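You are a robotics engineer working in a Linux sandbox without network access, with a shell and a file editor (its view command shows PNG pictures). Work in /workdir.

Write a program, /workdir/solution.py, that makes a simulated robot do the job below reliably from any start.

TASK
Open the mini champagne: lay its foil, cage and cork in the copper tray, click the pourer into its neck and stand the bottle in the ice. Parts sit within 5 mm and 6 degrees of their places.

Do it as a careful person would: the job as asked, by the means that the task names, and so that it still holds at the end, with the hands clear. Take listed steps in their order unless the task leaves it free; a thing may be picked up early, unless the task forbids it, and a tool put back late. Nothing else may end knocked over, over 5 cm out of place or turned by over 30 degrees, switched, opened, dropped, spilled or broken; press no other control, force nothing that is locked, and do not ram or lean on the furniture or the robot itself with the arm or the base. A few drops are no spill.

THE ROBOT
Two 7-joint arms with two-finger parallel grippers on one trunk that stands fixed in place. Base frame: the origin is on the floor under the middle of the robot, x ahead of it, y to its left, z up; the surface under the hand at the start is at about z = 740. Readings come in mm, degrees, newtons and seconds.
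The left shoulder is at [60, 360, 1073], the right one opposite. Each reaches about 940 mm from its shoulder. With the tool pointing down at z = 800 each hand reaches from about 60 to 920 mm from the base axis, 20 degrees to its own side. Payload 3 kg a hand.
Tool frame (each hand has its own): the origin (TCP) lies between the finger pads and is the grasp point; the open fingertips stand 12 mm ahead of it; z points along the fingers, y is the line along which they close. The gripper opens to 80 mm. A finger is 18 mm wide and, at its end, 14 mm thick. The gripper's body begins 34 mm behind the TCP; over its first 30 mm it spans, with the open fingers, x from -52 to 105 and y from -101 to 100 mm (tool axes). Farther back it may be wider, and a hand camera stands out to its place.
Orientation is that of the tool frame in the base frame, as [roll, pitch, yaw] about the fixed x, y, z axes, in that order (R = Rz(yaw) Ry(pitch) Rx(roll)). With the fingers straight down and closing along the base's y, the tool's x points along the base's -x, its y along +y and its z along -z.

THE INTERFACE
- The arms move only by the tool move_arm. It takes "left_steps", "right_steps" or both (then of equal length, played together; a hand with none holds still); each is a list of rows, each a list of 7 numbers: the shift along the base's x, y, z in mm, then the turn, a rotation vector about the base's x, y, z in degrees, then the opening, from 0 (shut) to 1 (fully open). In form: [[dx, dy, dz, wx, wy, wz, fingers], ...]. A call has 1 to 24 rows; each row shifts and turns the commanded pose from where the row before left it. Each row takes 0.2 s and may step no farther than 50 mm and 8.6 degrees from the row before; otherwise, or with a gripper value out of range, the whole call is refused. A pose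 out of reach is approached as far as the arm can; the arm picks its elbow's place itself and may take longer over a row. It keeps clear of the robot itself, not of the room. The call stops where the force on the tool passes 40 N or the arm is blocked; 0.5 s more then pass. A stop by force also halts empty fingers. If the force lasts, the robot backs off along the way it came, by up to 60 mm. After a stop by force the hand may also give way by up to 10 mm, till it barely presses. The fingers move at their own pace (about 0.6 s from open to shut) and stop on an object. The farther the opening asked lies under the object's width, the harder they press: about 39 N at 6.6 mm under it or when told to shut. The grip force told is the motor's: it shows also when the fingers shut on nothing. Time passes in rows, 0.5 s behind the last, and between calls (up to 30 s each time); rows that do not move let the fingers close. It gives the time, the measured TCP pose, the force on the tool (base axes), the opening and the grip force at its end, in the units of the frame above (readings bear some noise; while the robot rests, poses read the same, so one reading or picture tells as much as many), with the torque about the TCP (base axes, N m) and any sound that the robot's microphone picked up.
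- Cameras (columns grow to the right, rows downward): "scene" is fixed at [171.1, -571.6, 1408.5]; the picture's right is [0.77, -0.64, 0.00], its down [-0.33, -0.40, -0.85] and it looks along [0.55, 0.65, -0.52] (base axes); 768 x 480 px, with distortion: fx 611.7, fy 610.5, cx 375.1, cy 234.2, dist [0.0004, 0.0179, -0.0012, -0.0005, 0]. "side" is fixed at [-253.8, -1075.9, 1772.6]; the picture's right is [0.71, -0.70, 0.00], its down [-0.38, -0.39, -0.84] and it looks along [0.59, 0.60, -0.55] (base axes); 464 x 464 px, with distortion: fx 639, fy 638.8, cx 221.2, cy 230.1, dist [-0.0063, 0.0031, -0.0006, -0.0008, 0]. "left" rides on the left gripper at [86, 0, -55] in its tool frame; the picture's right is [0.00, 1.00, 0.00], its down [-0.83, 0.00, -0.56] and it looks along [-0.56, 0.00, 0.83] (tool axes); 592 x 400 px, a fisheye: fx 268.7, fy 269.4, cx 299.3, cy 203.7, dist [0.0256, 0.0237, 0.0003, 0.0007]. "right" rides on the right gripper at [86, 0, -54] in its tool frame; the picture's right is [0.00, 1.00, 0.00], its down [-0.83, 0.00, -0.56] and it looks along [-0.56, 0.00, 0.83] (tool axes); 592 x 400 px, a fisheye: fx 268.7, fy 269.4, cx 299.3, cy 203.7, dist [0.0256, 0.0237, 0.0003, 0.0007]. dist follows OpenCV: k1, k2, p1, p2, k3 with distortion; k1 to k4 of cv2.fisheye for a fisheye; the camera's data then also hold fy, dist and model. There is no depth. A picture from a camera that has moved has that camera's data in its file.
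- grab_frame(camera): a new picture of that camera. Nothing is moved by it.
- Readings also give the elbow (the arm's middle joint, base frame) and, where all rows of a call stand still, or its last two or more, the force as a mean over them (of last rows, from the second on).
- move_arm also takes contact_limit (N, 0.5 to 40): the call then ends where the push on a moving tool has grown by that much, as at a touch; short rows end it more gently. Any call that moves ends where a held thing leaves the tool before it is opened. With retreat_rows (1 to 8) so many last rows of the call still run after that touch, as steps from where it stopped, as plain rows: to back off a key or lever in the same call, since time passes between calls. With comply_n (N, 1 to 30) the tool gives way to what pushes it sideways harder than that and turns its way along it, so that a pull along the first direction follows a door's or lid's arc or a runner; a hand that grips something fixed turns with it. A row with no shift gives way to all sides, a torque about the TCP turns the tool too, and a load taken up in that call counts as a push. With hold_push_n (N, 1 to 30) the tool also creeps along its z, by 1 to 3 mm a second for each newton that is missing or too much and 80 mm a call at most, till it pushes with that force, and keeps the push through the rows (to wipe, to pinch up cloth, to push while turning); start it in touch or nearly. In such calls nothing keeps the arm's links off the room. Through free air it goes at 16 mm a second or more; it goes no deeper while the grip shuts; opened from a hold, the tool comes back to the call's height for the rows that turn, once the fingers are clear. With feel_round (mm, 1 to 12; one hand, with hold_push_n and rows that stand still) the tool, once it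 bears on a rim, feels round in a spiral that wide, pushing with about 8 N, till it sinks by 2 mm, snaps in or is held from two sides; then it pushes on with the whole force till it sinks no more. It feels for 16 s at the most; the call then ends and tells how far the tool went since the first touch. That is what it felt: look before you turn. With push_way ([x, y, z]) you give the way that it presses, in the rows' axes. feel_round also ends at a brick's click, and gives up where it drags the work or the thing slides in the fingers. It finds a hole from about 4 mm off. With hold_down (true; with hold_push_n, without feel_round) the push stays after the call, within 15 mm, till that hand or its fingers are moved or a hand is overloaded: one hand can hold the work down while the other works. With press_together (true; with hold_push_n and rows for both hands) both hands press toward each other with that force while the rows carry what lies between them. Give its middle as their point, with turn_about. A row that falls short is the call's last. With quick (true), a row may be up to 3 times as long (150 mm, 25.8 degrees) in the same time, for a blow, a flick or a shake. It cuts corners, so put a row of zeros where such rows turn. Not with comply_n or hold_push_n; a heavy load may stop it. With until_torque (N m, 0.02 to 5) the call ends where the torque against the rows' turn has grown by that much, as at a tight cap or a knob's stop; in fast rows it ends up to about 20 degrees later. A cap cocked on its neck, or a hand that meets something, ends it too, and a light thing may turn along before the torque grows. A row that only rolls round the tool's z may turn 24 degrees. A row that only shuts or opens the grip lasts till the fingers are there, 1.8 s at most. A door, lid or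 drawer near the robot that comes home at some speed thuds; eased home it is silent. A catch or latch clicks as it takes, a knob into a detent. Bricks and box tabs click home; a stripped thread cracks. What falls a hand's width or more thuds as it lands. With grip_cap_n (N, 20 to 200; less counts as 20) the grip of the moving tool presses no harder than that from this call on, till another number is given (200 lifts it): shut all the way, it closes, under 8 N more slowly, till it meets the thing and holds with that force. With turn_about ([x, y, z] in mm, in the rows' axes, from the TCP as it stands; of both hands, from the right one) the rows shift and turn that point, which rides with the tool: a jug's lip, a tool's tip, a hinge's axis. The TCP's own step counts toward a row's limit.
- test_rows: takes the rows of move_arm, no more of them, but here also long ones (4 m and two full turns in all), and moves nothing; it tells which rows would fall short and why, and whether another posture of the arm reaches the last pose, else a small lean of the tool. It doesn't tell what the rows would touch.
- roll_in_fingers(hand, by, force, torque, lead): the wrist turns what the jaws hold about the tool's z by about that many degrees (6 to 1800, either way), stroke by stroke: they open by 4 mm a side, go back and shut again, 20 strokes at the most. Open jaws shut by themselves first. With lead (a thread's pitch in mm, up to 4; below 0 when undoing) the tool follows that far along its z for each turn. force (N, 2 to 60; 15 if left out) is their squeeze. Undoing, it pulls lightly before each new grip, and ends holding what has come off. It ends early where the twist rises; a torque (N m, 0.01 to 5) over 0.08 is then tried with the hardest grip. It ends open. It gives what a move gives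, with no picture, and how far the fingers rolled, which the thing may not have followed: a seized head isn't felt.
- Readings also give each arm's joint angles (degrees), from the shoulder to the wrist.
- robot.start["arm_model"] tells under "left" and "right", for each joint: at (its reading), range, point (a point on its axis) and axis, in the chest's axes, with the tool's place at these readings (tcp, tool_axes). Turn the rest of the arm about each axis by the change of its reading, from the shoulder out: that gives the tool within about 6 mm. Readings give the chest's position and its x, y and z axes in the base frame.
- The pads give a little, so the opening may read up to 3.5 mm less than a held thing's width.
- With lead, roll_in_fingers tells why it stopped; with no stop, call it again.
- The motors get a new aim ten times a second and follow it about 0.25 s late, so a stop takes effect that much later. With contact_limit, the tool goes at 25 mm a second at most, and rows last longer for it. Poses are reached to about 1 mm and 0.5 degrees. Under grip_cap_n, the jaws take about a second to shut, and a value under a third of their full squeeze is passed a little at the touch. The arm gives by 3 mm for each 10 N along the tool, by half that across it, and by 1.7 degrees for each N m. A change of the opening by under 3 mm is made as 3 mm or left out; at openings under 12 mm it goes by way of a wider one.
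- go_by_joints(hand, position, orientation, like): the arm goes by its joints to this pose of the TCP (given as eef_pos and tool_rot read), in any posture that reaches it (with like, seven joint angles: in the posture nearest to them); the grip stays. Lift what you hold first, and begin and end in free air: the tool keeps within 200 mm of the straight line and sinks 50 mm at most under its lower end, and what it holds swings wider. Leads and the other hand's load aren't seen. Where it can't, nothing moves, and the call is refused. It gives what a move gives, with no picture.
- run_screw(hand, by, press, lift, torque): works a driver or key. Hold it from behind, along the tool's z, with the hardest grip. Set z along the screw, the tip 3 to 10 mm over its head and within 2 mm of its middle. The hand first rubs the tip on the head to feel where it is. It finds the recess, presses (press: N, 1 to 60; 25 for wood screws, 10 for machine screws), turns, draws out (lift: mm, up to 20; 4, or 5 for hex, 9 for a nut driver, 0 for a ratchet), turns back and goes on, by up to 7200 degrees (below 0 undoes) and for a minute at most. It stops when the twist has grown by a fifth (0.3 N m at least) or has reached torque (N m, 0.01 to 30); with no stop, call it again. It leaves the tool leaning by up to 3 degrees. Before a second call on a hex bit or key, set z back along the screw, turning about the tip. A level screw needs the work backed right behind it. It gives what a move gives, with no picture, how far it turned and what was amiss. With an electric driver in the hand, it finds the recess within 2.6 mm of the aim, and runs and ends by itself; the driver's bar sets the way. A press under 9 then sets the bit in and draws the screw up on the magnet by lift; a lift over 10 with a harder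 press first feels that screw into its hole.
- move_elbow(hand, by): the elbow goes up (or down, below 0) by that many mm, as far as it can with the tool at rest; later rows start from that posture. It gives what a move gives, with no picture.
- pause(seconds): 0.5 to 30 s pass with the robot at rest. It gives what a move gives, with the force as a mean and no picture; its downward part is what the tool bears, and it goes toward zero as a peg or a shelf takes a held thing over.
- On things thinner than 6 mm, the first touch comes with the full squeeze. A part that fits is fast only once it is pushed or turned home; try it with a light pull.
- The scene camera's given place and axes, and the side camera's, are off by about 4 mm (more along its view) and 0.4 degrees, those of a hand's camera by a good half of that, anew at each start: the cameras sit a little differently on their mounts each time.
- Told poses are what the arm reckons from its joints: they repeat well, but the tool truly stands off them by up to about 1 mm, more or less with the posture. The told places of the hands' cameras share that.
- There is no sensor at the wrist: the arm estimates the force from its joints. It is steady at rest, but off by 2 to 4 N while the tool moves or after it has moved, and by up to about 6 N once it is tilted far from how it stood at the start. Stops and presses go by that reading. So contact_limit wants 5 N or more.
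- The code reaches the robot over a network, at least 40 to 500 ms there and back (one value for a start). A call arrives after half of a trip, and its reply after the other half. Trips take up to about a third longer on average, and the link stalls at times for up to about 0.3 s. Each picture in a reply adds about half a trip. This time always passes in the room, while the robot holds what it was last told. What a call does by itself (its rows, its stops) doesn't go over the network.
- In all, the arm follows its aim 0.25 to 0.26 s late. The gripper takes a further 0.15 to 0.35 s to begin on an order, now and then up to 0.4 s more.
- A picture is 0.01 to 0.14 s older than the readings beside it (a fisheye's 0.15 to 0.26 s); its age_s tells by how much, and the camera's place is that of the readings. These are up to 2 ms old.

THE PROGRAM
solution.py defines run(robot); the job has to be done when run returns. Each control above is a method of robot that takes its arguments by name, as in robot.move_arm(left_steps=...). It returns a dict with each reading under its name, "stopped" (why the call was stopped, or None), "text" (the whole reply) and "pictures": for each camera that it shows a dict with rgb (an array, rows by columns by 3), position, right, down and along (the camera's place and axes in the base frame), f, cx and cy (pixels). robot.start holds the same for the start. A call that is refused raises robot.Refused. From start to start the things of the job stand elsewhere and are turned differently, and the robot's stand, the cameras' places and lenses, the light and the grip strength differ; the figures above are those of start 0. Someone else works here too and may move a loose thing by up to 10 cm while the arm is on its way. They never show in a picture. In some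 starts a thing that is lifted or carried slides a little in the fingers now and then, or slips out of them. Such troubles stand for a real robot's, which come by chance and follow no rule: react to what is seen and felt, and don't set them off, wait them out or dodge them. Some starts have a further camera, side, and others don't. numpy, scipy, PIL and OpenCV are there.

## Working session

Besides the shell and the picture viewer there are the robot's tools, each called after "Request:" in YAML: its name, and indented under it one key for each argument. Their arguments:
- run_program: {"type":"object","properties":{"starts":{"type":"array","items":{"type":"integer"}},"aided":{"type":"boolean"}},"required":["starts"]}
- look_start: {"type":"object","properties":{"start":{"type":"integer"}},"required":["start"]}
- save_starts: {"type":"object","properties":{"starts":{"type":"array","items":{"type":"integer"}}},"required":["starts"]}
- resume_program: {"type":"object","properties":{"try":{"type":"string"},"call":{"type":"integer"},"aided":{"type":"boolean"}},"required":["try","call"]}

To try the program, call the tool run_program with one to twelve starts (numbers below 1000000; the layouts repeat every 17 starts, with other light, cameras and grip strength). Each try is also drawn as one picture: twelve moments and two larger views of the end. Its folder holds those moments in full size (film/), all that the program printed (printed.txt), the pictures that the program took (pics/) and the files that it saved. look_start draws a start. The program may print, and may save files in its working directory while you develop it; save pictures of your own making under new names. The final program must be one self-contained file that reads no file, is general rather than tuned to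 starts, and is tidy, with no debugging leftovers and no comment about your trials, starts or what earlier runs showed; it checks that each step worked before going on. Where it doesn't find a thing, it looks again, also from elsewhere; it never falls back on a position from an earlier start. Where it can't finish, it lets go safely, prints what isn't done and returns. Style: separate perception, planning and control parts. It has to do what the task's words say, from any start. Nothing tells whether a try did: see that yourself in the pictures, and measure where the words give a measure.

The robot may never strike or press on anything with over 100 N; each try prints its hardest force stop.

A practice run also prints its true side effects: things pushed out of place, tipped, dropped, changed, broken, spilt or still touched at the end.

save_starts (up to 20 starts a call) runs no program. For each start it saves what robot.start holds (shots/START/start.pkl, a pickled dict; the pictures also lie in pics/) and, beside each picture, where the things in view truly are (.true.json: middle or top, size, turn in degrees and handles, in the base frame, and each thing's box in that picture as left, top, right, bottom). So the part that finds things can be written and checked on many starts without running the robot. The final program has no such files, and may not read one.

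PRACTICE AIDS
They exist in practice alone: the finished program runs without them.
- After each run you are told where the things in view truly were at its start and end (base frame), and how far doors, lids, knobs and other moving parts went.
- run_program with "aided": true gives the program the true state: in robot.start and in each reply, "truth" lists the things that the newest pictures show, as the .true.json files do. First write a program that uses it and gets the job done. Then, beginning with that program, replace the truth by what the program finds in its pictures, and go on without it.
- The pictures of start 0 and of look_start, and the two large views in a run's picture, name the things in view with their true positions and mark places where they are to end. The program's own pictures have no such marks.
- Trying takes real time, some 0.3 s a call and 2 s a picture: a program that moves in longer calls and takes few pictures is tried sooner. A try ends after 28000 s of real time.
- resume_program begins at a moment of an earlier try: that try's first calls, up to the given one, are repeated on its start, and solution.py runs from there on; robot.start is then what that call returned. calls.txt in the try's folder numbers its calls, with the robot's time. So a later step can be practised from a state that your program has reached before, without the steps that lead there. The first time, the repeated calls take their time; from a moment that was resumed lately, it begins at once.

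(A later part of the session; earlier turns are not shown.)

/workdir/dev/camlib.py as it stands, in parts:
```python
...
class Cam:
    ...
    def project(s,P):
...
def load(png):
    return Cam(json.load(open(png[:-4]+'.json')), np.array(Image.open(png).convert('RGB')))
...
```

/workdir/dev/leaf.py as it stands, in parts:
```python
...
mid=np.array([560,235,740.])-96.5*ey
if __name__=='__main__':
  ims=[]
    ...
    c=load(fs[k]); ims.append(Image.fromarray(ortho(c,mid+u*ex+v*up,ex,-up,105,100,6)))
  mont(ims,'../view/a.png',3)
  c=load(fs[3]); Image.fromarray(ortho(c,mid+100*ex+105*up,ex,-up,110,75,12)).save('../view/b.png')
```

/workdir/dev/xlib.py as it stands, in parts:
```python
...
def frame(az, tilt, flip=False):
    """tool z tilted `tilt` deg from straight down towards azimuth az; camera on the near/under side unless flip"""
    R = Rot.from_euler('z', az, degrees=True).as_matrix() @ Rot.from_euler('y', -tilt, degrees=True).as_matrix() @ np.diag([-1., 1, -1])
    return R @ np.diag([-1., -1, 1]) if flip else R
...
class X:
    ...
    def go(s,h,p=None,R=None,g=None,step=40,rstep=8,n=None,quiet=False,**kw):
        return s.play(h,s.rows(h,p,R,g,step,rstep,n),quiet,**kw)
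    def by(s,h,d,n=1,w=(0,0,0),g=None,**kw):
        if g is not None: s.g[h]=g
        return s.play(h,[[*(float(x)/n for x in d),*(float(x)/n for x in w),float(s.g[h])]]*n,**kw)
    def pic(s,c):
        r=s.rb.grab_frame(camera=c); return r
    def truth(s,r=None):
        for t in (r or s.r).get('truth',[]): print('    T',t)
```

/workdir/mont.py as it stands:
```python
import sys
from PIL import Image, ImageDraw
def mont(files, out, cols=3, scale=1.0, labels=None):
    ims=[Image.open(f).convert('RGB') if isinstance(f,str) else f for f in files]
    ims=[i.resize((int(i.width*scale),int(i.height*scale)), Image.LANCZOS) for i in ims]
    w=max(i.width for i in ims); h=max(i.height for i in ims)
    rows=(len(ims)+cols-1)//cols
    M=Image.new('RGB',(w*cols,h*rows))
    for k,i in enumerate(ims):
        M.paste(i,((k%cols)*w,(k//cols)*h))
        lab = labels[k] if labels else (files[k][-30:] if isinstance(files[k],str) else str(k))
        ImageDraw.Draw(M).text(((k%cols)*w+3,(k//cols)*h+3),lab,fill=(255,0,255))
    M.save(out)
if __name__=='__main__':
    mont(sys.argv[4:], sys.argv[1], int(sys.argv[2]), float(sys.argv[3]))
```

Request:
resume_program:
  try: "runs/007_start2"
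  call: 97
  aided: true

```text
start 2: the program ran to its end; ended at 139 s after 45 calls; force stops 2, the hardest at 64 N; side effects: mini is still touched; mini pourer is still touched; picture: runs/008_start2/film.png
truly, at the start (base frame, mm): chiller tray middle [766.0, -83.0, 788.0], turned -51.0 degrees; mini champagne bottle middle [604.0, 144.0, 835.0], turned 37.0 degrees; gold foil middle [604.0, 144.0, 932.0], turned 37.0 degrees; copper pourer middle [585.0, -40.0, 777.0], turned -90.0 degrees
truly, at the end (base frame, mm): chiller tray middle [765.0, -82.0, 788.0], turned -51.0 degrees; mini champagne bottle middle [604.0, 146.0, 835.0], turned 38.0 degrees; gold foil middle [797.0, -187.0, 765.0], turned 37.0 degrees; wire cage middle [836.0, -153.0, 761.0], turned 38.0 degrees; small cork middle [600.0, -200.0, 757.0], turned 9.0 degrees; copper pourer middle [604.0, 145.0, 968.0], turned -60.0 degrees
 [740.0, 836.0]}
    T {'name': 'mini champagne bottle', 'centre': [604.0, 146.0, 835.0], 'size': [56.0, 56.0, 190.0], 'yaw': 38.0, 'tilt': 0, 'foot_top_z': [740.0, 930.0]}
    T {'name': 'gold foil', 'centre': [797.0, -187.0, 765.0], 'size': [36.0, 36.0, 42.0], 'yaw': 37.0, 'tilt': 0, 'foot_top_z': [744.0, 786.0]}
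    T {'name': 'small cork', 'centre': [600.0, -200.0, 757.0], 'size': [26.0, 26.0, 34.0], 'yaw': 9.0, 'tilt': 0, 'foot_top_z': [740.0, 774.0]}
    T {'name': 'copper pourer', 'centre': [585.0, -40.0, 845.0], 'size': [27.0, 27.0, 68.0], 'yaw': -90.0, 'tilt': 0, 'foot_top_z': [811.0, 879.0]}
    T {'name': 'chiller tray', 'centre': [765.0, -82.0, 788.0], 'size': [260.0, 150.0, 96.0], 'yaw': -51.0, 'tilt': 0, 'foot_top_z': [740.0, 836.0]}
    T {'name': 'mini champagne bottle', 'centre': [604.0, 146.0, 835.0], 'size': [56.0, 56.0, 190.0], 'yaw': 38.0, 'tilt': 0, 'foot_top_z': [740.0, 930.0]}
    T {'name': 'gold foil', 'centre': [797.0, -187.0, 765.0], 'size': [36.0, 36.0, 42.0], 'yaw': 37.0, 'tilt': 0, 'foot_top_z': [744.0, 786.0]}
    T {'name': 'wire cage', 'centre': [836.0, -153.0, 761.0], 'size': [33.0, 31.0, 35.0], 'yaw': 38.0, 'tilt': 0, 'foot_top_z': [744.0, 779.0]}
    T {'name': 'small cork', 'centre': [600.0, -200.0, 757.0], 'size': [26.0, 26.0, 34.0], 'yaw': 9.0, 'tilt': 0, 'foot_top_z': [740.0, 774.0]}
    T {'name': 'copper pourer', 'centre': [603.0, 145.0, 995.0], 'size': [27.0, 27.0, 68.0], 'yaw': -60.0, 'tilt': 0, 'foot_top_z': [961.0, 1029.0]}
   z=[603.5, 145.6, 999.6] F=[-1.9, 0.6, -0.3] w=25.8 g=29.9 | L [603.1, 146.6, 824.7] F=[3.2, -2.1, 0.6] stop=None []
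    T {'name': 'chiller tray', 'centre': [765.0, -82.0, 788.0], 'size': [260.0, 150.0, 96.0], 'yaw': -51.0, 'tilt': 0, 'foot_top_z': [740.0, 836.0]}
    T {'name': 'mini champagne bottle', 'centre': [604.0, 146.0, 835.0], 'size': [56.0, 56.0, 190.0], 'yaw': 38.0, 'tilt': 0, 'foot_top_z': [740.0, 930.0]}
    T {'name': 'gold foil', 'centre': [797.0, -187.0, 765.0], 'size': [36.0, 36.0, 42.0], 'yaw': 37.0, 'tilt': 0, 'foot_top_z': [744.0, 786.0]}
    T {'name': 'wire cage', 'centre': [836.0, -153.0, 761.0], 'size': [33.0, 31.0, 35.0], 'yaw': 38.0, 'tilt': 0, 'foot_top_z': [744.0, 779.0]}
    T {'name': 'small cork', 'centre': [600.0, -200.0, 757.0], 'size': [26.0, 26.0, 34.0], 'yaw': 9.0, 'tilt': 0, 'foot_top_z': [740.0, 774.0]}
    T {'name': 'copper pourer', 'centre': [604.0, 145.0, 968.0], 'size': [27.0, 27.0, 68.0], 'yaw': -60.0, 'tilt': 0, 'foot_top_z': [934.0, 1002.0]}
```

```bash
cd /workdir; grep -v "    T " runs/008_start2/printed.txt | cut -c1-200; ls runs/008_start2/pics/*.png | tail -11 | xargs -n1 basename | tr '\n' ' ';  python3 mont.py view/a.png 3 1 $(ls runs/008_start2/pics/*.png | tail -10 | sed '2d')
```

```text
   z=[585.4, -39.9, 781.5] F=[0.3, -0.8, -0.2] w=25.8 g=29.9 | L [538.0, 257.6, 829.7] F=[1.8, -0.7, -2.6] stop=None []
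   z=[585.3, -39.8, 783.5] F=[-1.6, 1.9, -1.1] w=25.8 g=30.6 | L [538.0, 257.6, 829.7] F=[1.8, -0.7, -2.6] stop=None []
   z=[585.5, -39.7, 785.4] F=[-0.4, 0.1, -0.8] w=25.8 g=30.5 | L [538.0, 257.6, 829.7] F=[1.7, -0.7, -2.6] stop=None []
   z=[585.4, -39.9, 787.3] F=[0.3, 0.2, -1.8] w=25.8 g=29.5 | L [538.0, 257.6, 829.7] F=[1.8, -0.7, -2.5] stop=None []
   z=[585.4, -39.7, 789.3] F=[-2.2, -0.9, -1.6] w=25.8 g=29.7 | L [537.9, 257.6, 829.7] F=[1.7, -0.7, -2.5] stop=None []
   z=[584.8, -40.2, 849.4] F=[-1.0, 1.3, -2.8] w=25.8 g=29.1 | L [538.1, 257.6, 829.6] F=[1.7, -0.1, -2.8] stop=None []
   z=[603.5, 145.6, 999.6] F=[-1.9, 0.6, -0.3] w=25.8 g=29.9 | L [603.1, 146.6, 824.7] F=[3.2, -2.1, 0.6] stop=None []
123_left.png 127_left.png 130_left.png 139_right.png 142_right.png 145_right.png 153_right.png 159_left.png 161_right.png 168_right.png 
```

View /workdir/view/a.png

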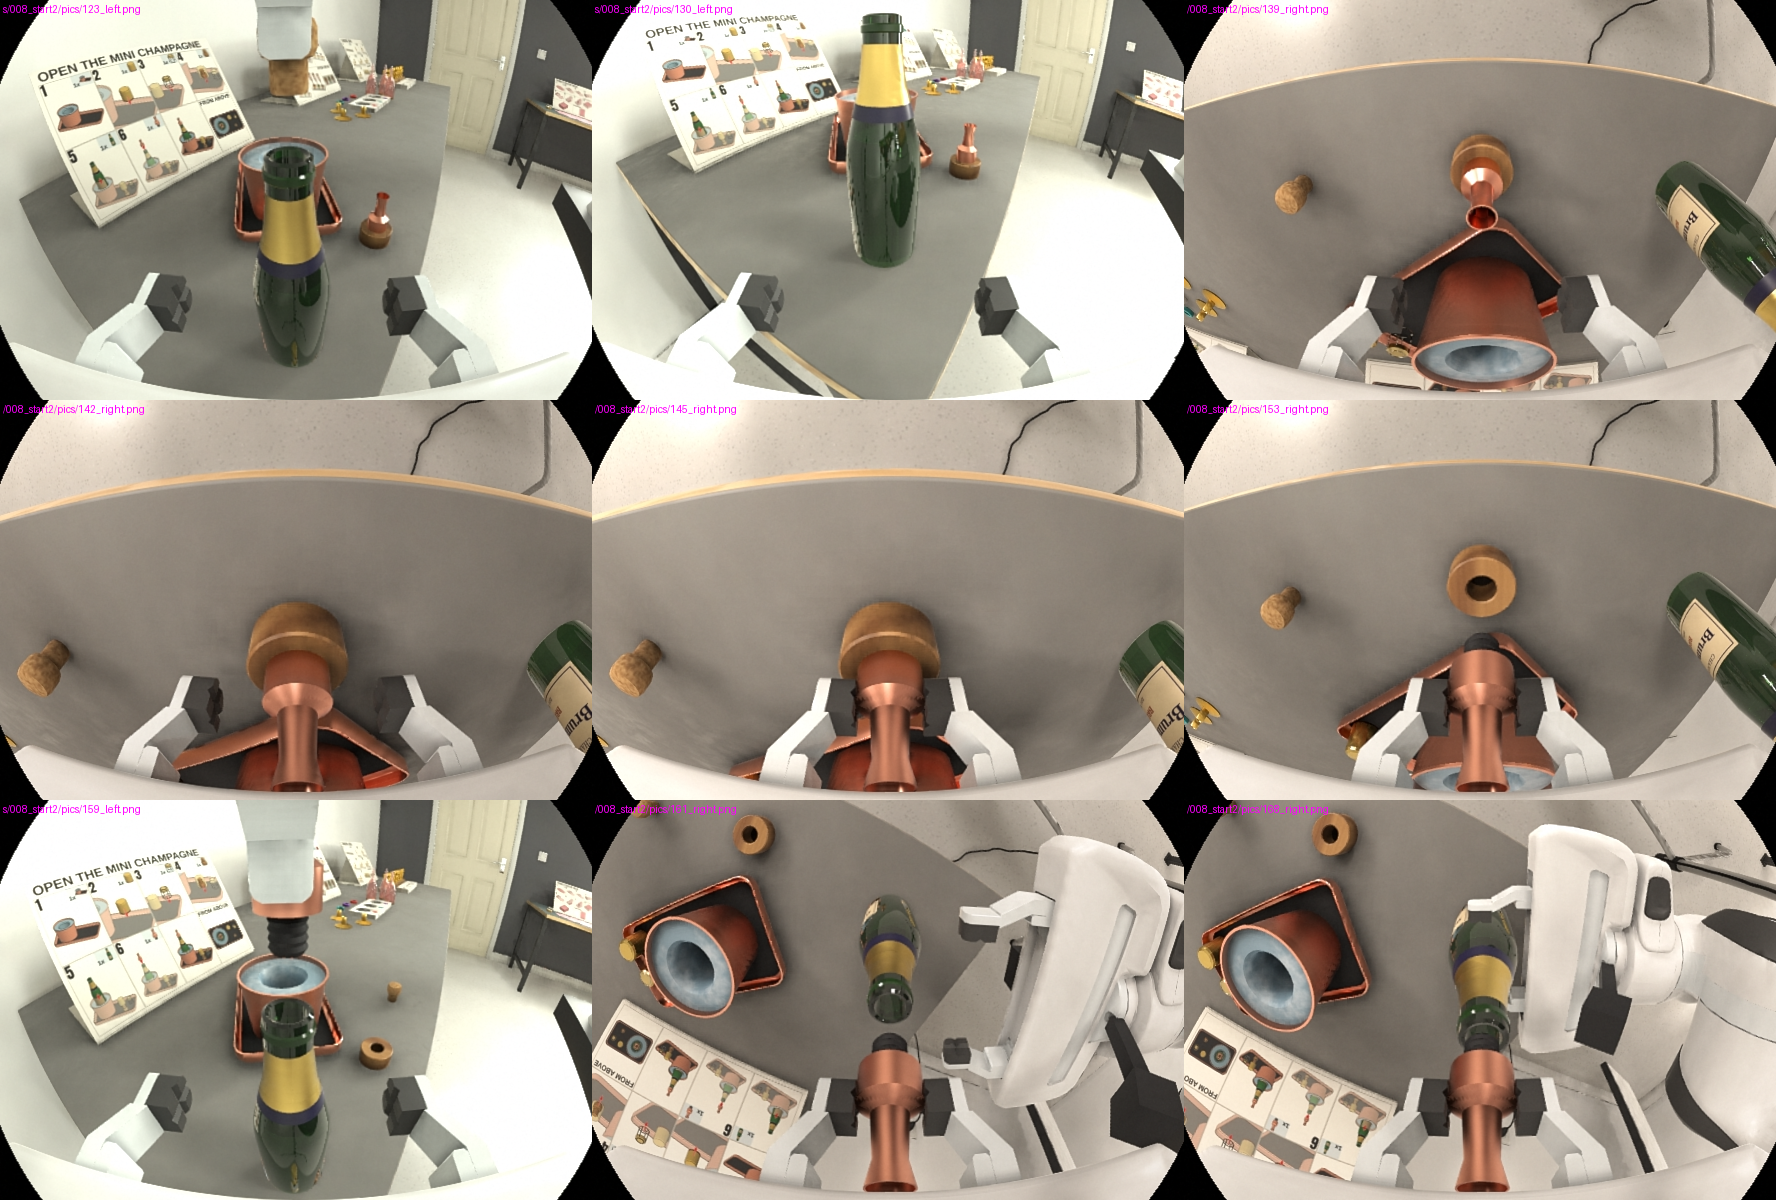

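```bash
cd /workdir; cat > dev/prof.py <<'E'
from camlib import *
import sys; sys.path.insert(0,'..'); from mont import mont
def profile(c,base,zr,rr,s=6,axis=(0,0,1)):
    """picture resampled on (signed radius, height) so that a solid of revolution shows its tangent profile"""
    base=np.array(base,float); ax=np.array(axis,float); d=c.pos-base; d-=ax*(d@ax); D=np.linalg.norm(d); e1=d/D; e2=np.cross(ax,e1)
    r,z=np.meshgrid((np.arange(int(2*rr*s))+.5)/s-rr, zr[1]-(np.arange(int((zr[1]-zr[0])*s))+.5)/s)
    k=np.abs(r)/D
    P=base+z[...,None]*ax+(np.abs(r)*k)[...,None]*e1+(r*np.sqrt(1-k*k))[...,None]*e2
    uv=c.project(P).astype(np.float32); im=cv2.remap(c.rgb,uv[...,0],uv[...,1],cv2.INTER_CUBIC)
    for zz in range(int(np.ceil(zr[0]/10)*10),int(zr[1])+1,10):
        y=int((zr[1]-zz)*s); im[max(y,0):y+1,::3]=(0,255,255); cv2.putText(im,str(zz),(2,y-2),0,.4,(255,0,255),1)
    for x in range(-int(rr//10*10),int(rr)+1,10): im[::3,min(int((x+rr)*s),im.shape[1]-1)]=(0,255,255)
    return Image.fromarray(im)
if __name__=='__main__':
    d='../runs/008_start2/pics/'
    ims=[profile(load(d+'130_left.png'),(604,145.5,740),(-5,195),35,5.5), profile(load('../runs/006_start2/pics/009_left.png'),(604,144,740),(-5,195),35,5.5), profile(load(d+'159_left.png'),(603.5,145.5,740),(160,260),22,11),profile(load(d+'127_left.png'),(604,145.5,740),(200,280),19,11),profile(load(d+'130_left.png'),(585,-40,740),(-5,75),28,8)]
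    W=sum(i.width for i in ims); M=Image.new('RGB',(W,1100)); x=0
    for i in ims: M.paste(i,(x,0)); x+=i.width
    M.save('../view/a.png')
E
cd dev; python3 prof.py; cd ..
cat > dev/x5.py <<'E'
def line(r): print(f"   z={r['right_eef_pos']} F={r['right_force']} M={r['right_moment']} | L {r['left_eef_pos']} F={r['left_force']} stop={(r['stopped'] or '')[:30]}", [l for l in r['text'].split('\n') if not l.startswith(('left','right','chest','time','stops'))])
def run(robot):
    x=X(robot); x.g={'left':0,'right':0}
    b=np.array([604,145.5,0.]); RR=frame(30,0)
    for off in (5,3.5,2):
        print('off',off)
        x.go('right',b+[off,0,972],RR,quiet=True); line(x.by('right',(0,0,0),quiet=True))
        line(x.by('right',(0,0,-26),n=13,contact_limit=8,quiet=True))
        if x.r['right_eef_pos'][2]<962: break
    for i in range(12):
        line(x.by('right',(0,0,-1.5),quiet=True))
        if x.r['right_force'][2]>30: break
    x.truth(x.pic('right'))
    for i in range(16):
        line(x.by('right',(0,0,2),quiet=True))
E
cat dev/xlib.py dev/x5.py > solution.py; tail -2 runs/008_start2/calls.txt
```

```text
141 138.8 s move_arm
142 138.8 s grab_frame
```

View /workdir/view/a.png

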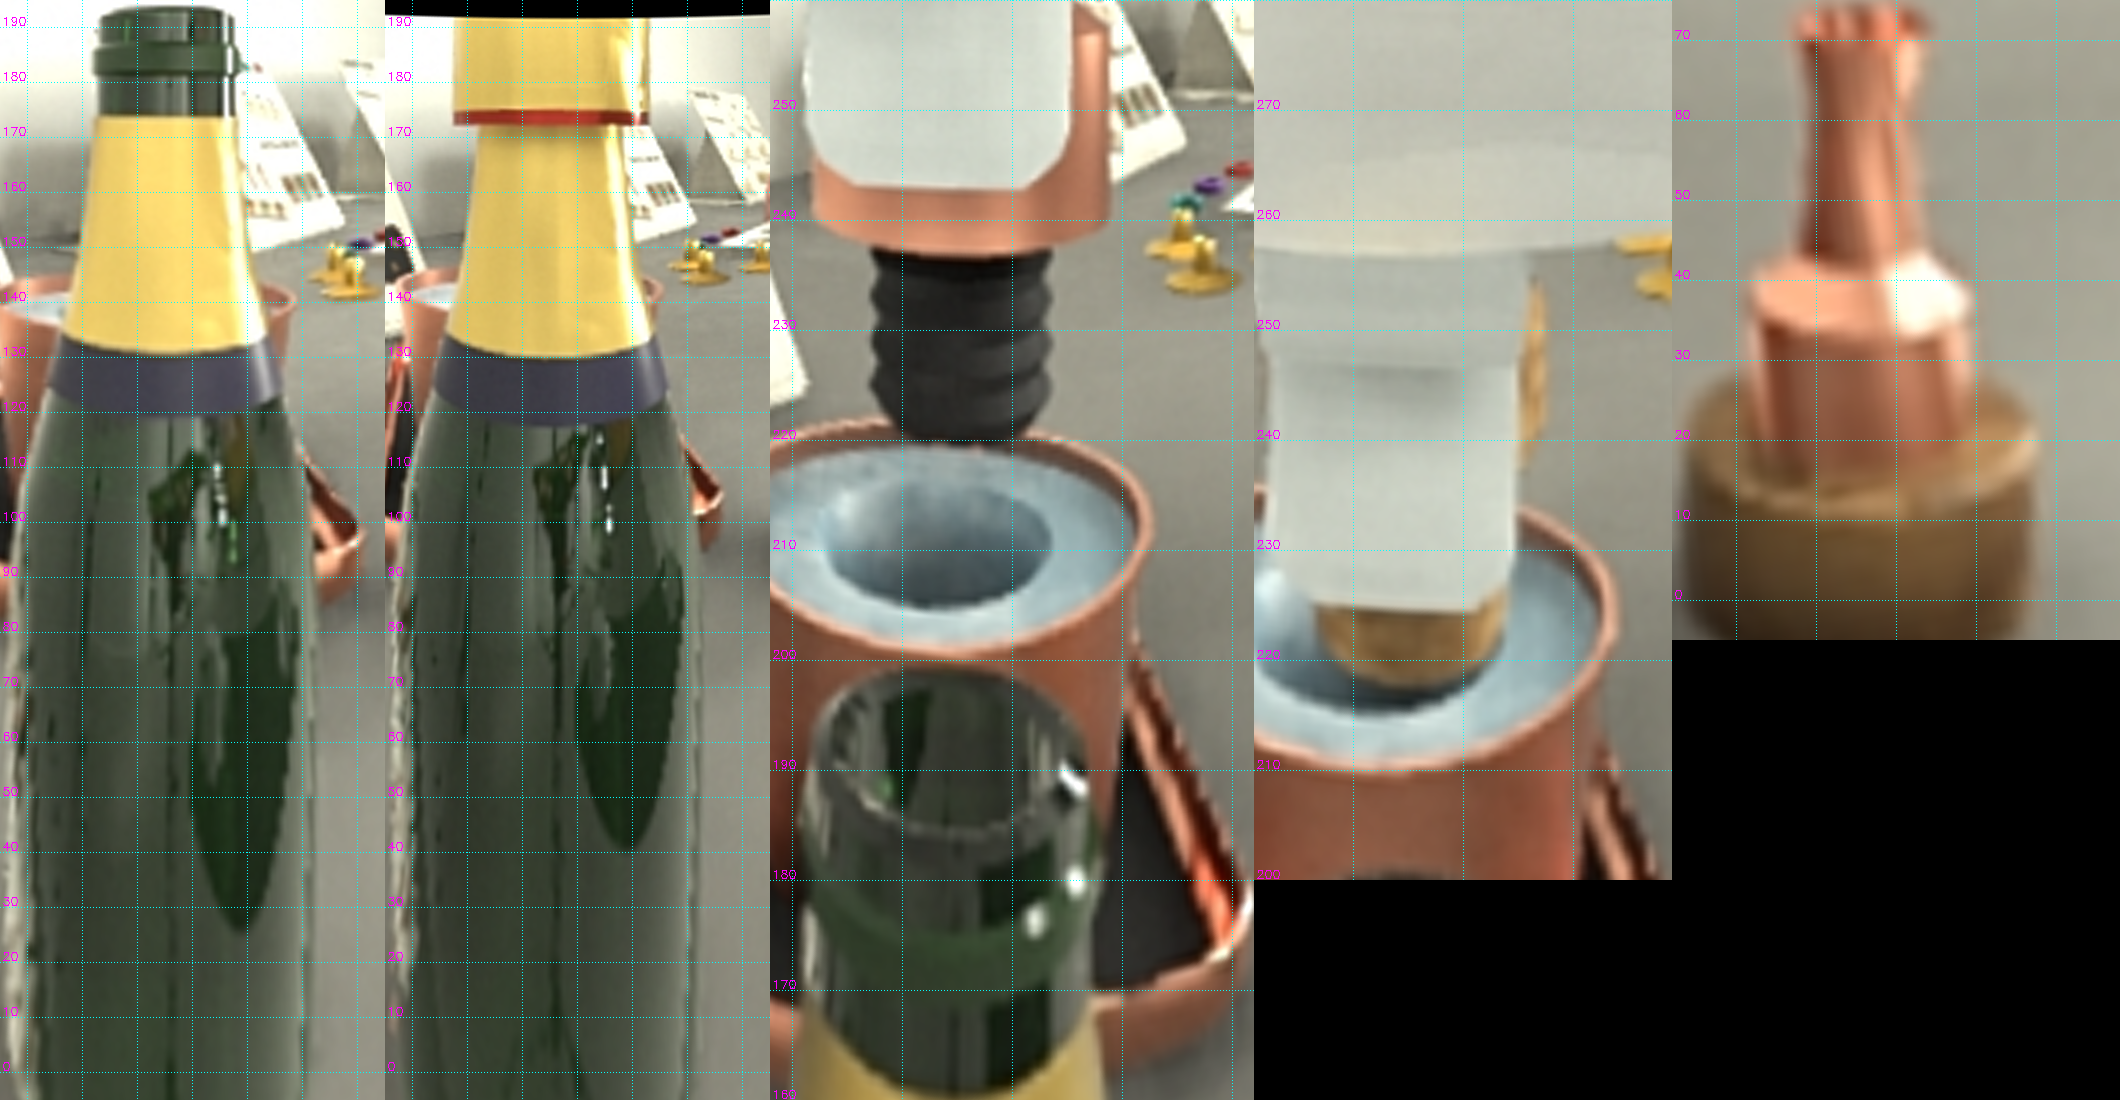

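Request:
resume_program:
  try: "runs/008_start2"
  call: 141
  aided: true

```text
start 2: the program ran to its end; ended at 173 s after 38 calls; force stops 0; side effects: mini is still touched; mini pourer is still touched; picture: runs/009_start2/film.png
truly, at the start (base frame, mm): chiller tray middle [766.0, -83.0, 788.0], turned -51.0 degrees; mini champagne bottle middle [604.0, 144.0, 835.0], turned 37.0 degrees; gold foil middle [604.0, 144.0, 932.0], turned 37.0 degrees; copper pourer middle [585.0, -40.0, 777.0], turned -90.0 degrees
truly, at the end (base frame, mm): chiller tray middle [765.0, -82.0, 788.0], turned -51.0 degrees; mini champagne bottle middle [604.0, 146.0, 835.0], turned 38.0 degrees; gold foil middle [797.0, -187.0, 765.0], turned 37.0 degrees; wire cage middle [836.0, -153.0, 761.0], turned 38.0 degrees; small cork middle [600.0, -200.0, 757.0], turned 9.0 degrees; copper pourer middle [605.0, 144.0, 963.0], turned -60.0 degrees
0, 42.0], 'yaw': 37.0, 'tilt': 0, 'foot_top_z': [744.0, 786.0]}
    T {'name': 'wire cage', 'centre': [836.0, -153.0, 761.0], 'size': [33.0, 31.0, 35.0], 'yaw': 38.0, 'tilt': 0, 'foot_top_z': [744.0, 779.0]}
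    T {'name': 'small cork', 'centre': [600.0, -200.0, 757.0], 'size': [26.0, 26.0, 34.0], 'yaw': 9.0, 'tilt': 0, 'foot_top_z': [740.0, 774.0]}
    T {'name': 'copper pourer', 'centre': [605.0, 146.0, 946.0], 'size': [27.0, 27.0, 68.0], 'yaw': -60.0, 'tilt': 0, 'foot_top_z': [912.0, 980.0]}
   z=[605.9, 146.9, 949.8] F=[-5.3, -2.3, 22.1] M=[-0.01, 0.1, -0.06] | L [603.8, 147.1, 824.7] F=[7.0, -0.5, -0.4] stop= []
   z=[605.9, 146.6, 949.8] F=[-4.6, -2.4, 19.2] M=[0.01, 0.08, -0.04] | L [603.8, 147.0, 824.6] F=[6.7, -0.4, -0.3] stop= []
   z=[605.7, 146.4, 949.8] F=[-4.3, -0.7, 15.7] M=[0.08, 0.09, -0.02] | L [603.7, 146.9, 824.6] F=[6.3, -1.0, -0.3] stop= []
   z=[605.3, 146.1, 949.5] F=[-3.4, -0.3, 12.7] M=[0.07, 0.09, -0.03] | L [603.6, 146.8, 824.6] F=[5.5, -0.9, -0.4] stop= []
   z=[605.7, 146.1, 949.6] F=[-4.0, -0.3, 9.1] M=[0.11, 0.02, -0.07] | L [603.8, 146.8, 824.6] F=[5.0, -1.2, -0.4] stop= []
   z=[605.6, 145.9, 949.5] F=[-2.5, 0.9, 6.2] M=[0.08, 0.1, -0.07] | L [603.8, 146.7, 824.6] F=[3.9, -1.7, -0.6] stop= []
   z=[605.7, 145.7, 949.6] F=[-2.3, 1.1, 3.7] M=[0.15, 0.1, -0.1] | L [603.8, 146.6, 824.6] F=[4.6, -2.2, -0.6] stop= []
   z=[606.1, 145.3, 949.7] F=[-2.1, 1.9, 0.1] M=[0.14, 0.09, -0.07] | L [603.8, 146.2, 824.7] F=[3.8, -2.6, 0.0] stop= []
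   z=[605.9, 145.5, 949.6] F=[-2.0, -2.2, -4.2] M=[0.44, 0.07, -0.07] | L [603.8, 146.2, 824.6] F=[4.0, -2.3, -0.6] stop= []
   z=[605.4, 145.4, 950.8] F=[-0.7, 0.5, -9.7] M=[0.09, 0.02, -0.07] | L [604.0, 146.3, 825.7] F=[2.9, -3.2, 1.9] stop= []
   z=[605.8, 144.8, 951.9] F=[-2.2, -0.3, -12.9] M=[0.2, -0.07, -0.12] | L [604.4, 145.8, 827.0] F=[3.5, -3.8, 4.7] stop= []
   z=[606.0, 144.8, 952.9] F=[-2.1, -0.5, -15.2] M=[0.15, -0.14, -0.1] | L [604.6, 145.7, 828.2] F=[2.6, -2.8, 7.6] stop= []
   z=[605.8, 145.2, 953.9] F=[-1.4, -0.8, -17.6] M=[0.17, -0.13, -0.09] | L [604.8, 145.9, 828.9] F=[2.6, -2.6, 10.0] stop= []
   z=[606.3, 145.0, 955.1] F=[-0.2, -1.1, -19.9] M=[0.2, -0.02, -0.1] | L [605.3, 145.7, 830.2] F=[2.4, -2.3, 13.0] stop= []
   z=[605.7, 144.5, 961.6] F=[-0.7, -0.3, -1.6] M=[0.07, -0.05, 0.06] | L [603.3, 146.8, 824.5] F=[2.4, -0.7, -1.6] stop= ['heard: pop']
   z=[605.7, 144.8, 966.0] F=[0.4, 0.0, -1.5] M=[-0.13, 0.05, -0.09] | L [603.3, 147.0, 824.4] F=[2.6, -0.4, -2.0] stop= []
```

```bash
cd /workdir; grep -v "    T " runs/009_start2/printed.txt | sed 's/, /,/g; s/M=\[[^]]*\]//' | cut -c1-200 | head -22
```

```text
off 5
   z=[608.2,145.8,971.9] F=[-1.4,-0.4,-0.9]  | L [603.1,146.8,824.3] F=[2.7,-1.3,0.1] stop= []
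t=142.0 stop=stopped in row 6 (right hand): the force on the tool changed by as much as was asked; the commanded pose now lies on the row's line,as far along as the tool got
   r p=[608.7,146.2,968.7] r=[-180.0,0.0,-150.1] F=[-1.8,-0.3,0.8]  w=25.8 g=30.2 q=[39.6,42.3,4.5,71.1,-3.3,66.8,14.4]
   z=[608.7,146.2,968.7] F=[-1.8,-0.3,0.8]  | L [603.0,146.8,824.3] F=[3.4,-1.2,0.0] stop=stopped in row 6 (right hand): ["stopped in row 6 (right hand): the force on the tool changed by as much as wa
off 3.5
   z=[607.3,145.3,971.5] F=[-0.4,0.2,-1.7]  | L [603.0,146.7,824.3] F=[3.2,-1.4,-0.1] stop= []
t=145.1 stop=stopped in row 5 (right hand): the force on the tool changed by as much as was asked; the commanded pose now lies on the row's line,as far along as the tool got
   r p=[607.6,145.4,968.5] r=[-180.0,0.0,-150.1] F=[-1.0,1.2,-0.3]  w=25.8 g=30.2 q=[39.6,41.9,4.6,71.7,-3.3,66.5,14.4]
   z=[607.6,145.4,968.5] F=[-1.0,1.2,-0.3]  | L [603.0,146.8,824.3] F=[3.3,-1.3,-0.2] stop=stopped in row 5 (right hand): ["stopped in row 5 (right hand): the force on the tool changed by as much as w
off 2
   z=[605.8,145.3,972.3] F=[-1.8,-1.5,-1.5]  | L [603.0,146.8,824.3] F=[3.5,-1.2,-0.1] stop= []
t=149.9 stop=stopped in row 13 (right hand): the force on the tool changed by as much as was asked; the commanded pose now lies on the row's line,as far along as the tool got
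   r p=[605.4,145.8,952.2] r=[-180.0,-0.1,-149.6] F=[-1.1,0.8,1.0]  w=25.8 g=30.0 q=[39.6,42.5,4.7,73.2,-3.5,64.5,14.2]
   z=[605.4,145.8,952.2] F=[-1.1,0.8,1.0]  | L [603.2,146.7,824.4] F=[4.2,-1.5,-0.1] stop=stopped in row 13 (right hand) ["stopped in row 13 (right hand): the force on the tool changed by as much as w
   z=[605.5,145.3,952.2] F=[-1.8,0.7,2.4]  | L [603.3,146.5,824.4] F=[4.5,-2.0,-0.1] stop= []
   z=[605.4,145.6,952.1] F=[-1.9,0.3,5.6]  | L [603.2,146.7,824.4] F=[4.5,-1.6,-0.1] stop= []
   z=[605.6,145.4,952.1] F=[-2.4,0.6,7.3]  | L [603.3,146.6,824.4] F=[5.0,-1.7,-0.3] stop= []
   z=[605.6,145.9,952.0] F=[-2.9,0.0,10.1]  | L [603.3,146.8,824.4] F=[5.3,-1.6,-0.3] stop= []
   z=[605.9,145.8,952.0] F=[-3.4,-0.1,11.9]  | L [603.4,146.7,824.4] F=[5.8,-1.2,-0.3] stop= []
   z=[605.7,145.9,952.0] F=[-4.5,1.3,15.6]  | L [603.3,146.7,824.4] F=[5.2,-1.1,-0.2] stop= []
   z=[605.9,146.2,951.9] F=[-5.5,1.1,17.2]  | L [603.4,146.8,824.4] F=[5.7,-0.7,-0.6] stop= []
```

```bash
cd /workdir; grep -v "    T " runs/009_start2/printed.txt | sed 's/, /,/g; s/M=\[[^]]*\]//; s/| L.*stop=//' | cut -c1-200 | sed -n 23,28p
cat > dev/x6.py <<'E'
def torpy(R): return [float(v) for v in Rot.from_matrix(R).as_euler('xyz',degrees=True)]
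def run(robot):
    x=X(robot)
    # left camera looks at the right hand from the side and from its end
    x.go('right',[560,-150,1050],frame(0,0),g=0.4)
    RL=frame(-90,90,True)
    x.r=robot.go_by_joints(hand='left',position=[560,100,1080],orientation=torpy(RL),like=[-15,20,25,124,90,68,12])
    for az in (0,-90,90):
        x.go('right',[560,-150,1050],frame(az,0)); x.by('right',(0,0,0),quiet=True)
        for p in ([560,90,1080],[560,60,1160],[560,130,1260]):
            x.go('left',p,RL); x.by('right',(0,0,0),quiet=True); x.pic('left'); print(x.r['right_joint angles'])
    x.go('right',[560,-150,1050],frame(0,0)); x.go('right',[560,-150,1050],frame(-90,0))
    x.go('left',[520,-110,1000],RL) if False else None
E
cat dev/xlib.py dev/x6.py > solution.py
```

```text
   z=[605.4,146.0,950.8] F=[-4.8,-1.7,16.7]   ['heard: snap']
   z=[605.8,146.2,950.8] F=[-5.9,-2.4,19.7]   []
   z=[605.6,146.1,950.8] F=[-6.1,-3.1,22.0]   []
   z=[605.5,146.3,950.7] F=[-6.3,-3.3,23.3]   []
   z=[605.9,146.8,949.9] F=[-5.5,-2.6,24.9]   []
   z=[605.9,146.9,949.8] F=[-5.3,-2.3,22.1]   []
```

Request:
run_program:
  starts: [1]

```text
start 1: the program ran to its end; ended at 42 s after 37 calls; force stops 0; side effects: none; picture: runs/010_start1/film.png
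truly, at the start (base frame, mm): chiller tray middle [824.0, -166.0, 788.0], turned -68.0 degrees; mini champagne bottle middle [768.0, 147.0, 835.0], turned 167.0 degrees; gold foil middle [768.0, 147.0, 932.0], turned 167.0 degrees; copper pourer middle [635.0, -90.0, 777.0], turned -90.0 degrees
truly, at the end (base frame, mm): chiller tray middle [824.0, -166.0, 788.0], turned -68.0 degrees; mini champagne bottle middle [768.0, 147.0, 835.0], turned 167.0 degrees; gold foil middle [768.0, 147.0, 932.0], turned 167.0 degrees; copper pourer middle [635.0, -90.0, 777.0], turned -90.0 degrees
3, 58.6, 112.8]
t=17.3 stop=stopped in row 2 (left hand): the arm was blocked (forearm on something outside); the commanded pose is now the measured one
   l p=[516.3, 145.6, 1126.1] r=[-152.8, -34.0, -159.4] F=[0.7, 0.6, 2.5] M=[0.24, -0.27, -0.21] w=80.1 g=0.0 q=[7.8, -3.9, 2.7, 118.8, 41.1, 82.2, 27.3]
[13.3, 0.6, 9.5, 120.9, 0.3, 58.6, 112.6]
t=19.2 stop=stopped in row 2 (left hand): the arm was blocked; the commanded pose is now the measured one
   l p=[517.5, 140.9, 1131.8] r=[-151.3, -36.4, -158.5] F=[0.2, 2.4, 2.5] M=[-0.01, -0.26, -0.18] w=80.1 g=0.0 q=[7.6, -3.4, 2.5, 118.2, 43.5, 83.1, 28.5]
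[13.3, 0.6, 9.5, 120.9, 0.3, 58.6, 112.6]
t=21.1 stop=stopped in row 2 (left hand): the arm was blocked (forearm on something outside); the commanded pose is now the measured one
   l p=[516.4, 137.7, 1133.7] r=[-150.8, -37.3, -158.4] F=[1.3, 0.4, 2.3] M=[0.15, -0.12, -0.21] w=80.1 g=0.0 q=[7.7, -3.5, 2.5, 118.4, 44.5, 83.3, 28.9]
[13.3, 0.6, 9.5, 120.9, 0.3, 58.6, 112.6]
t=27.2 stop=None
   r p=[561.4, -149.3, 1050.1] r=[179.9, 0.1, -89.8] F=[-0.2, 0.1, 0.5] M=[-0.13, -0.04, -0.12] w=31.7 g=0.0 q=[12.3, 0.7, 10.6, 120.9, -0.1, 58.5, -67.3]
t=29.9 stop=stopped in row 2 (left hand): the arm was blocked (forearm on something outside); the commanded pose is now the measured one
   l p=[514.4, 134.8, 1133.4] r=[-150.9, -37.5, -158.7] F=[0.5, 0.5, 2.4] M=[0.18, -0.24, -0.29] w=80.1 g=0.0 q=[7.9, -3.6, 2.7, 118.5, 44.5, 83.5, 29.1]
[12.3, 0.6, 10.6, 121.1, 0.0, 58.4, -67.0]
t=32.6 stop=stopped in row 2 (left hand): the arm was blocked (forearm on something outside); the commanded pose is now the measured one
   l p=[516.4, 129.5, 1139.0] r=[-149.7, -40.4, -156.6] F=[0.4, -0.1, 3.0] M=[0.31, -0.09, -0.33] w=80.1 g=0.0 q=[7.7, -3.3, 2.5, 118.2, 47.4, 83.9, 31.3]
[12.3, 0.6, 10.6, 121.1, 0.0, 58.5, -67.0]
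t=34.8 stop=stopped in row 2 (left hand): the arm was blocked (forearm on something outside); the commanded pose is now the measured one
   l p=[515.8, 126.5, 1142.7] r=[-149.3, -41.5, -156.3] F=[1.3, 0.0, 2.3] M=[0.19, -0.06, -0.42] w=80.1 g=0.1 q=[7.7, -3.3, 2.5, 118.1, 48.4, 84.4, 32.1]
[12.3, 0.6, 10.6, 121.1, 0.0, 58.5, -67.0]
t=38.7 stop=None
   r p=[560.6, -149.6, 1050.4] r=[-180.0, 0.1, -179.9] F=[-0.4, 2.2, 0.3] M=[-0.26, -0.02, -0.05] w=31.7 g=0.0 q=[12.6, 0.6, 10.3, 121.1, -0.2, 58.4, 22.9]
t=41.7 stop=None
   r p=[559.7, -149.2, 1050.0] r=[179.9, -0.3, 89.9] F=[-0.1, 0.2, 0.0] M=[-0.1, 0.0, 0.03] w=31.7 g=0.0 q=[12.8, 0.3, 10.1, 121.4, 0.2, 58.1, 112.9]
```

```bash
cd /workdir; head -8 runs/010_start1/printed.txt | cut -c1-220; ls runs/010_start1/film; python3 mont.py view/a.png 3 0.8 $(ls runs/010_start1/film/*.png | sed -n '2p;3p;5p;7p;9p;11p')
```

```text
t=1.4 stop=None
   r p=[560.0, -150.1, 1049.7] r=[-179.9, -0.1, 179.8] F=[0.5, -0.8, 0.2] M=[0.09, 0.15, 0.03] w=31.7 g=0.0 q=[13.1, 0.4, 9.7, 121.3, -0.1, 58.4, 23.0]
t=4.1 stop=None
   r p=[560.3, -149.7, 1050.0] r=[-180.0, 0.0, 179.8] F=[-0.3, -0.6, -0.4] M=[0.05, 0.11, -0.02] w=31.7 g=0.1 q=[13.1, 0.4, 9.7, 121.3, 0.0, 58.3, 23.0]
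t=5.9 stop=stopped in row 2 (left hand): the arm was blocked (forearm on something outside); the commanded pose is now the measured one
   l p=[518.6, 154.5, 1119.9] r=[-153.5, -32.3, -160.5] F=[2.1, 0.4, 2.5] M=[0.04, -0.14, -0.14] w=80.1 g=0.1 q=[7.5, -3.5, 2.5, 118.7, 39.3, 81.8, 25.4]
00_0s.png
01_6s.png
02_6s.png
03_11s.png
04_17s.png
05_17s.png
06_27s.png
07_27s.png
08_33s.png
09_39s.png
10_39s.png
11_42s.png
```

View /workdir/view/a.png

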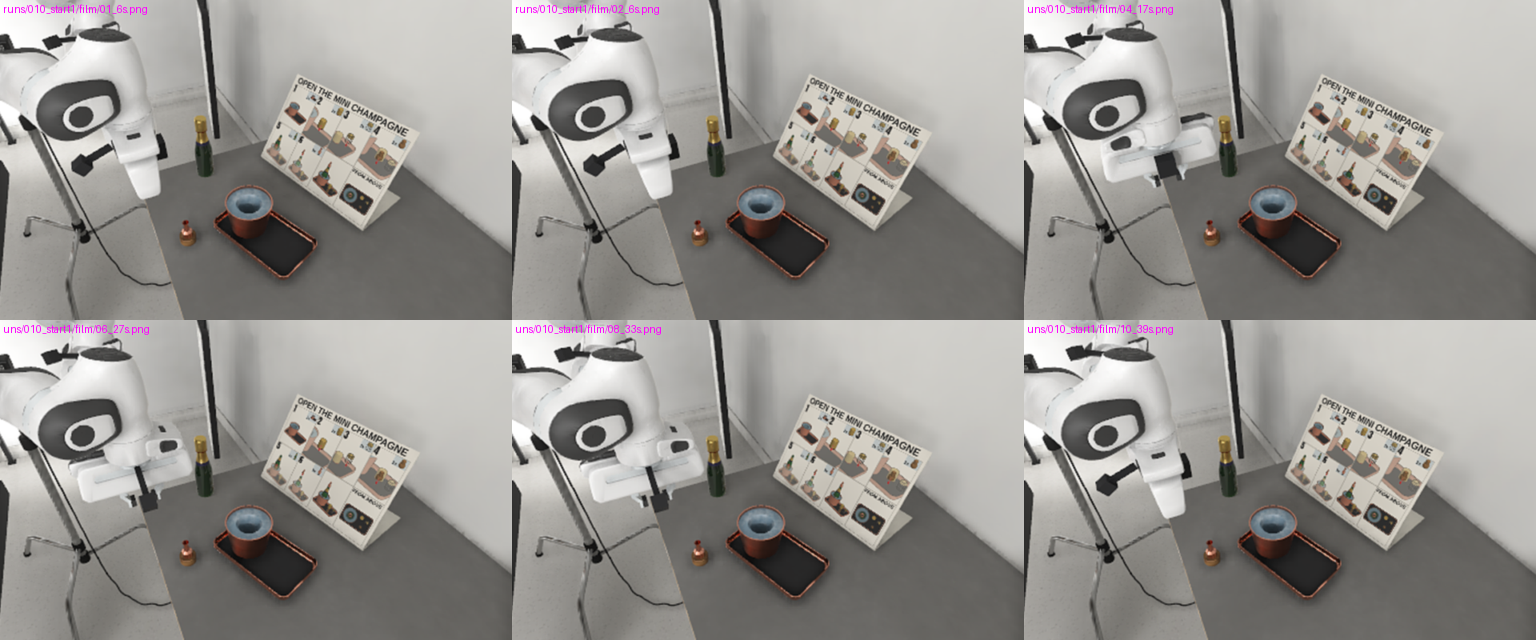

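```bash
cd /workdir
cat > dev/x6.py <<'E'
def torpy(R): return [float(v) for v in Rot.from_matrix(R).as_euler('xyz',degrees=True)]
def run(robot):
    x=X(robot)
    x.go('right',[600,-300,1200],frame(0,0))
    for p,az,t in (([650,-250,1250],90,70),([750,-150,1300],100,75),([450,-150,1300],80,75),([700,0,1150],100,85)):
        x.go('right',p,frame(az,t),quiet=True); x.by('right',(0,0,0)); x.pic('right')
E
cat dev/xlib.py dev/x6.py > solution.py
```

```text
(no output)
```

Request:
run_program:
  starts: [1]

```text
start 1: the program ran to its end; ended at 18 s after 13 calls; force stops 0; side effects: none; picture: runs/011_start1/film.png
truly, at the start (base frame, mm): chiller tray middle [824.0, -166.0, 788.0], turned -68.0 degrees; mini champagne bottle middle [768.0, 147.0, 835.0], turned 167.0 degrees; gold foil middle [768.0, 147.0, 932.0], turned 167.0 degrees; copper pourer middle [635.0, -90.0, 777.0], turned -90.0 degrees
truly, at the end (base frame, mm): chiller tray middle [824.0, -166.0, 788.0], turned -68.0 degrees; mini champagne bottle middle [768.0, 147.0, 835.0], turned 167.0 degrees; gold foil middle [768.0, 147.0, 932.0], turned 167.0 degrees; copper pourer middle [635.0, -90.0, 777.0], turned -90.0 degrees
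t=1.2 stop=None
   r p=[599.7, -300.2, 1200.2] r=[179.9, -0.1, 180.0] F=[-0.7, 0.6, 0.7] M=[-0.07, 0.05, 0.06] w=80.1 g=0.0 q=[6.0, -3.5, 0.2, 103.7, 0.2, 80.0, 6.2]
t=5.4 stop=None
   r p=[650.6, -249.6, 1250.5] r=[-179.6, 69.9, -89.8] F=[-2.0, 0.6, -1.3] M=[0.23, 0.38, -0.02] w=80.1 g=0.0 q=[6.2, 7.2, -15.7, 99.4, 70.0, 93.1, -108.8]
t=9.3 stop=None
   r p=[749.8, -150.0, 1300.4] r=[-179.7, 75.1, -79.6] F=[-1.8, 1.3, 0.4] M=[0.08, 0.24, -0.01] w=80.1 g=0.1 q=[4.7, 36.5, -8.8, 54.0, 79.9, 102.0, -93.6]
t=13.9 stop=None
   r p=[450.0, -150.2, 1299.3] r=[179.1, 74.9, -100.7] F=[-2.2, 2.7, -1.4] M=[0.18, 0.45, -0.16] w=80.1 g=0.2 q=[12.7, -36.3, -4.3, 139.9, 76.4, 67.8, -98.6]
t=17.3 stop=None
   r p=[699.4, 0.5, 1149.2] r=[178.3, 85.4, -81.8] F=[-0.1, 1.1, -0.7] M=[0.21, 0.37, 0.18] w=80.1 g=0.0 q=[16.5, 31.1, -3.7, 85.4, 89.1, 85.6, -116.0]
```

```bash
cd /workdir; python3 -c "
from mont import *; import glob
fs=sorted(glob.glob('runs/011_start1/pics/*right.png'))[1:]
mont([Image.open(f).rotate(180) for f in fs],'view/a.png',2,1.5)"
```

```text
(no output)
```

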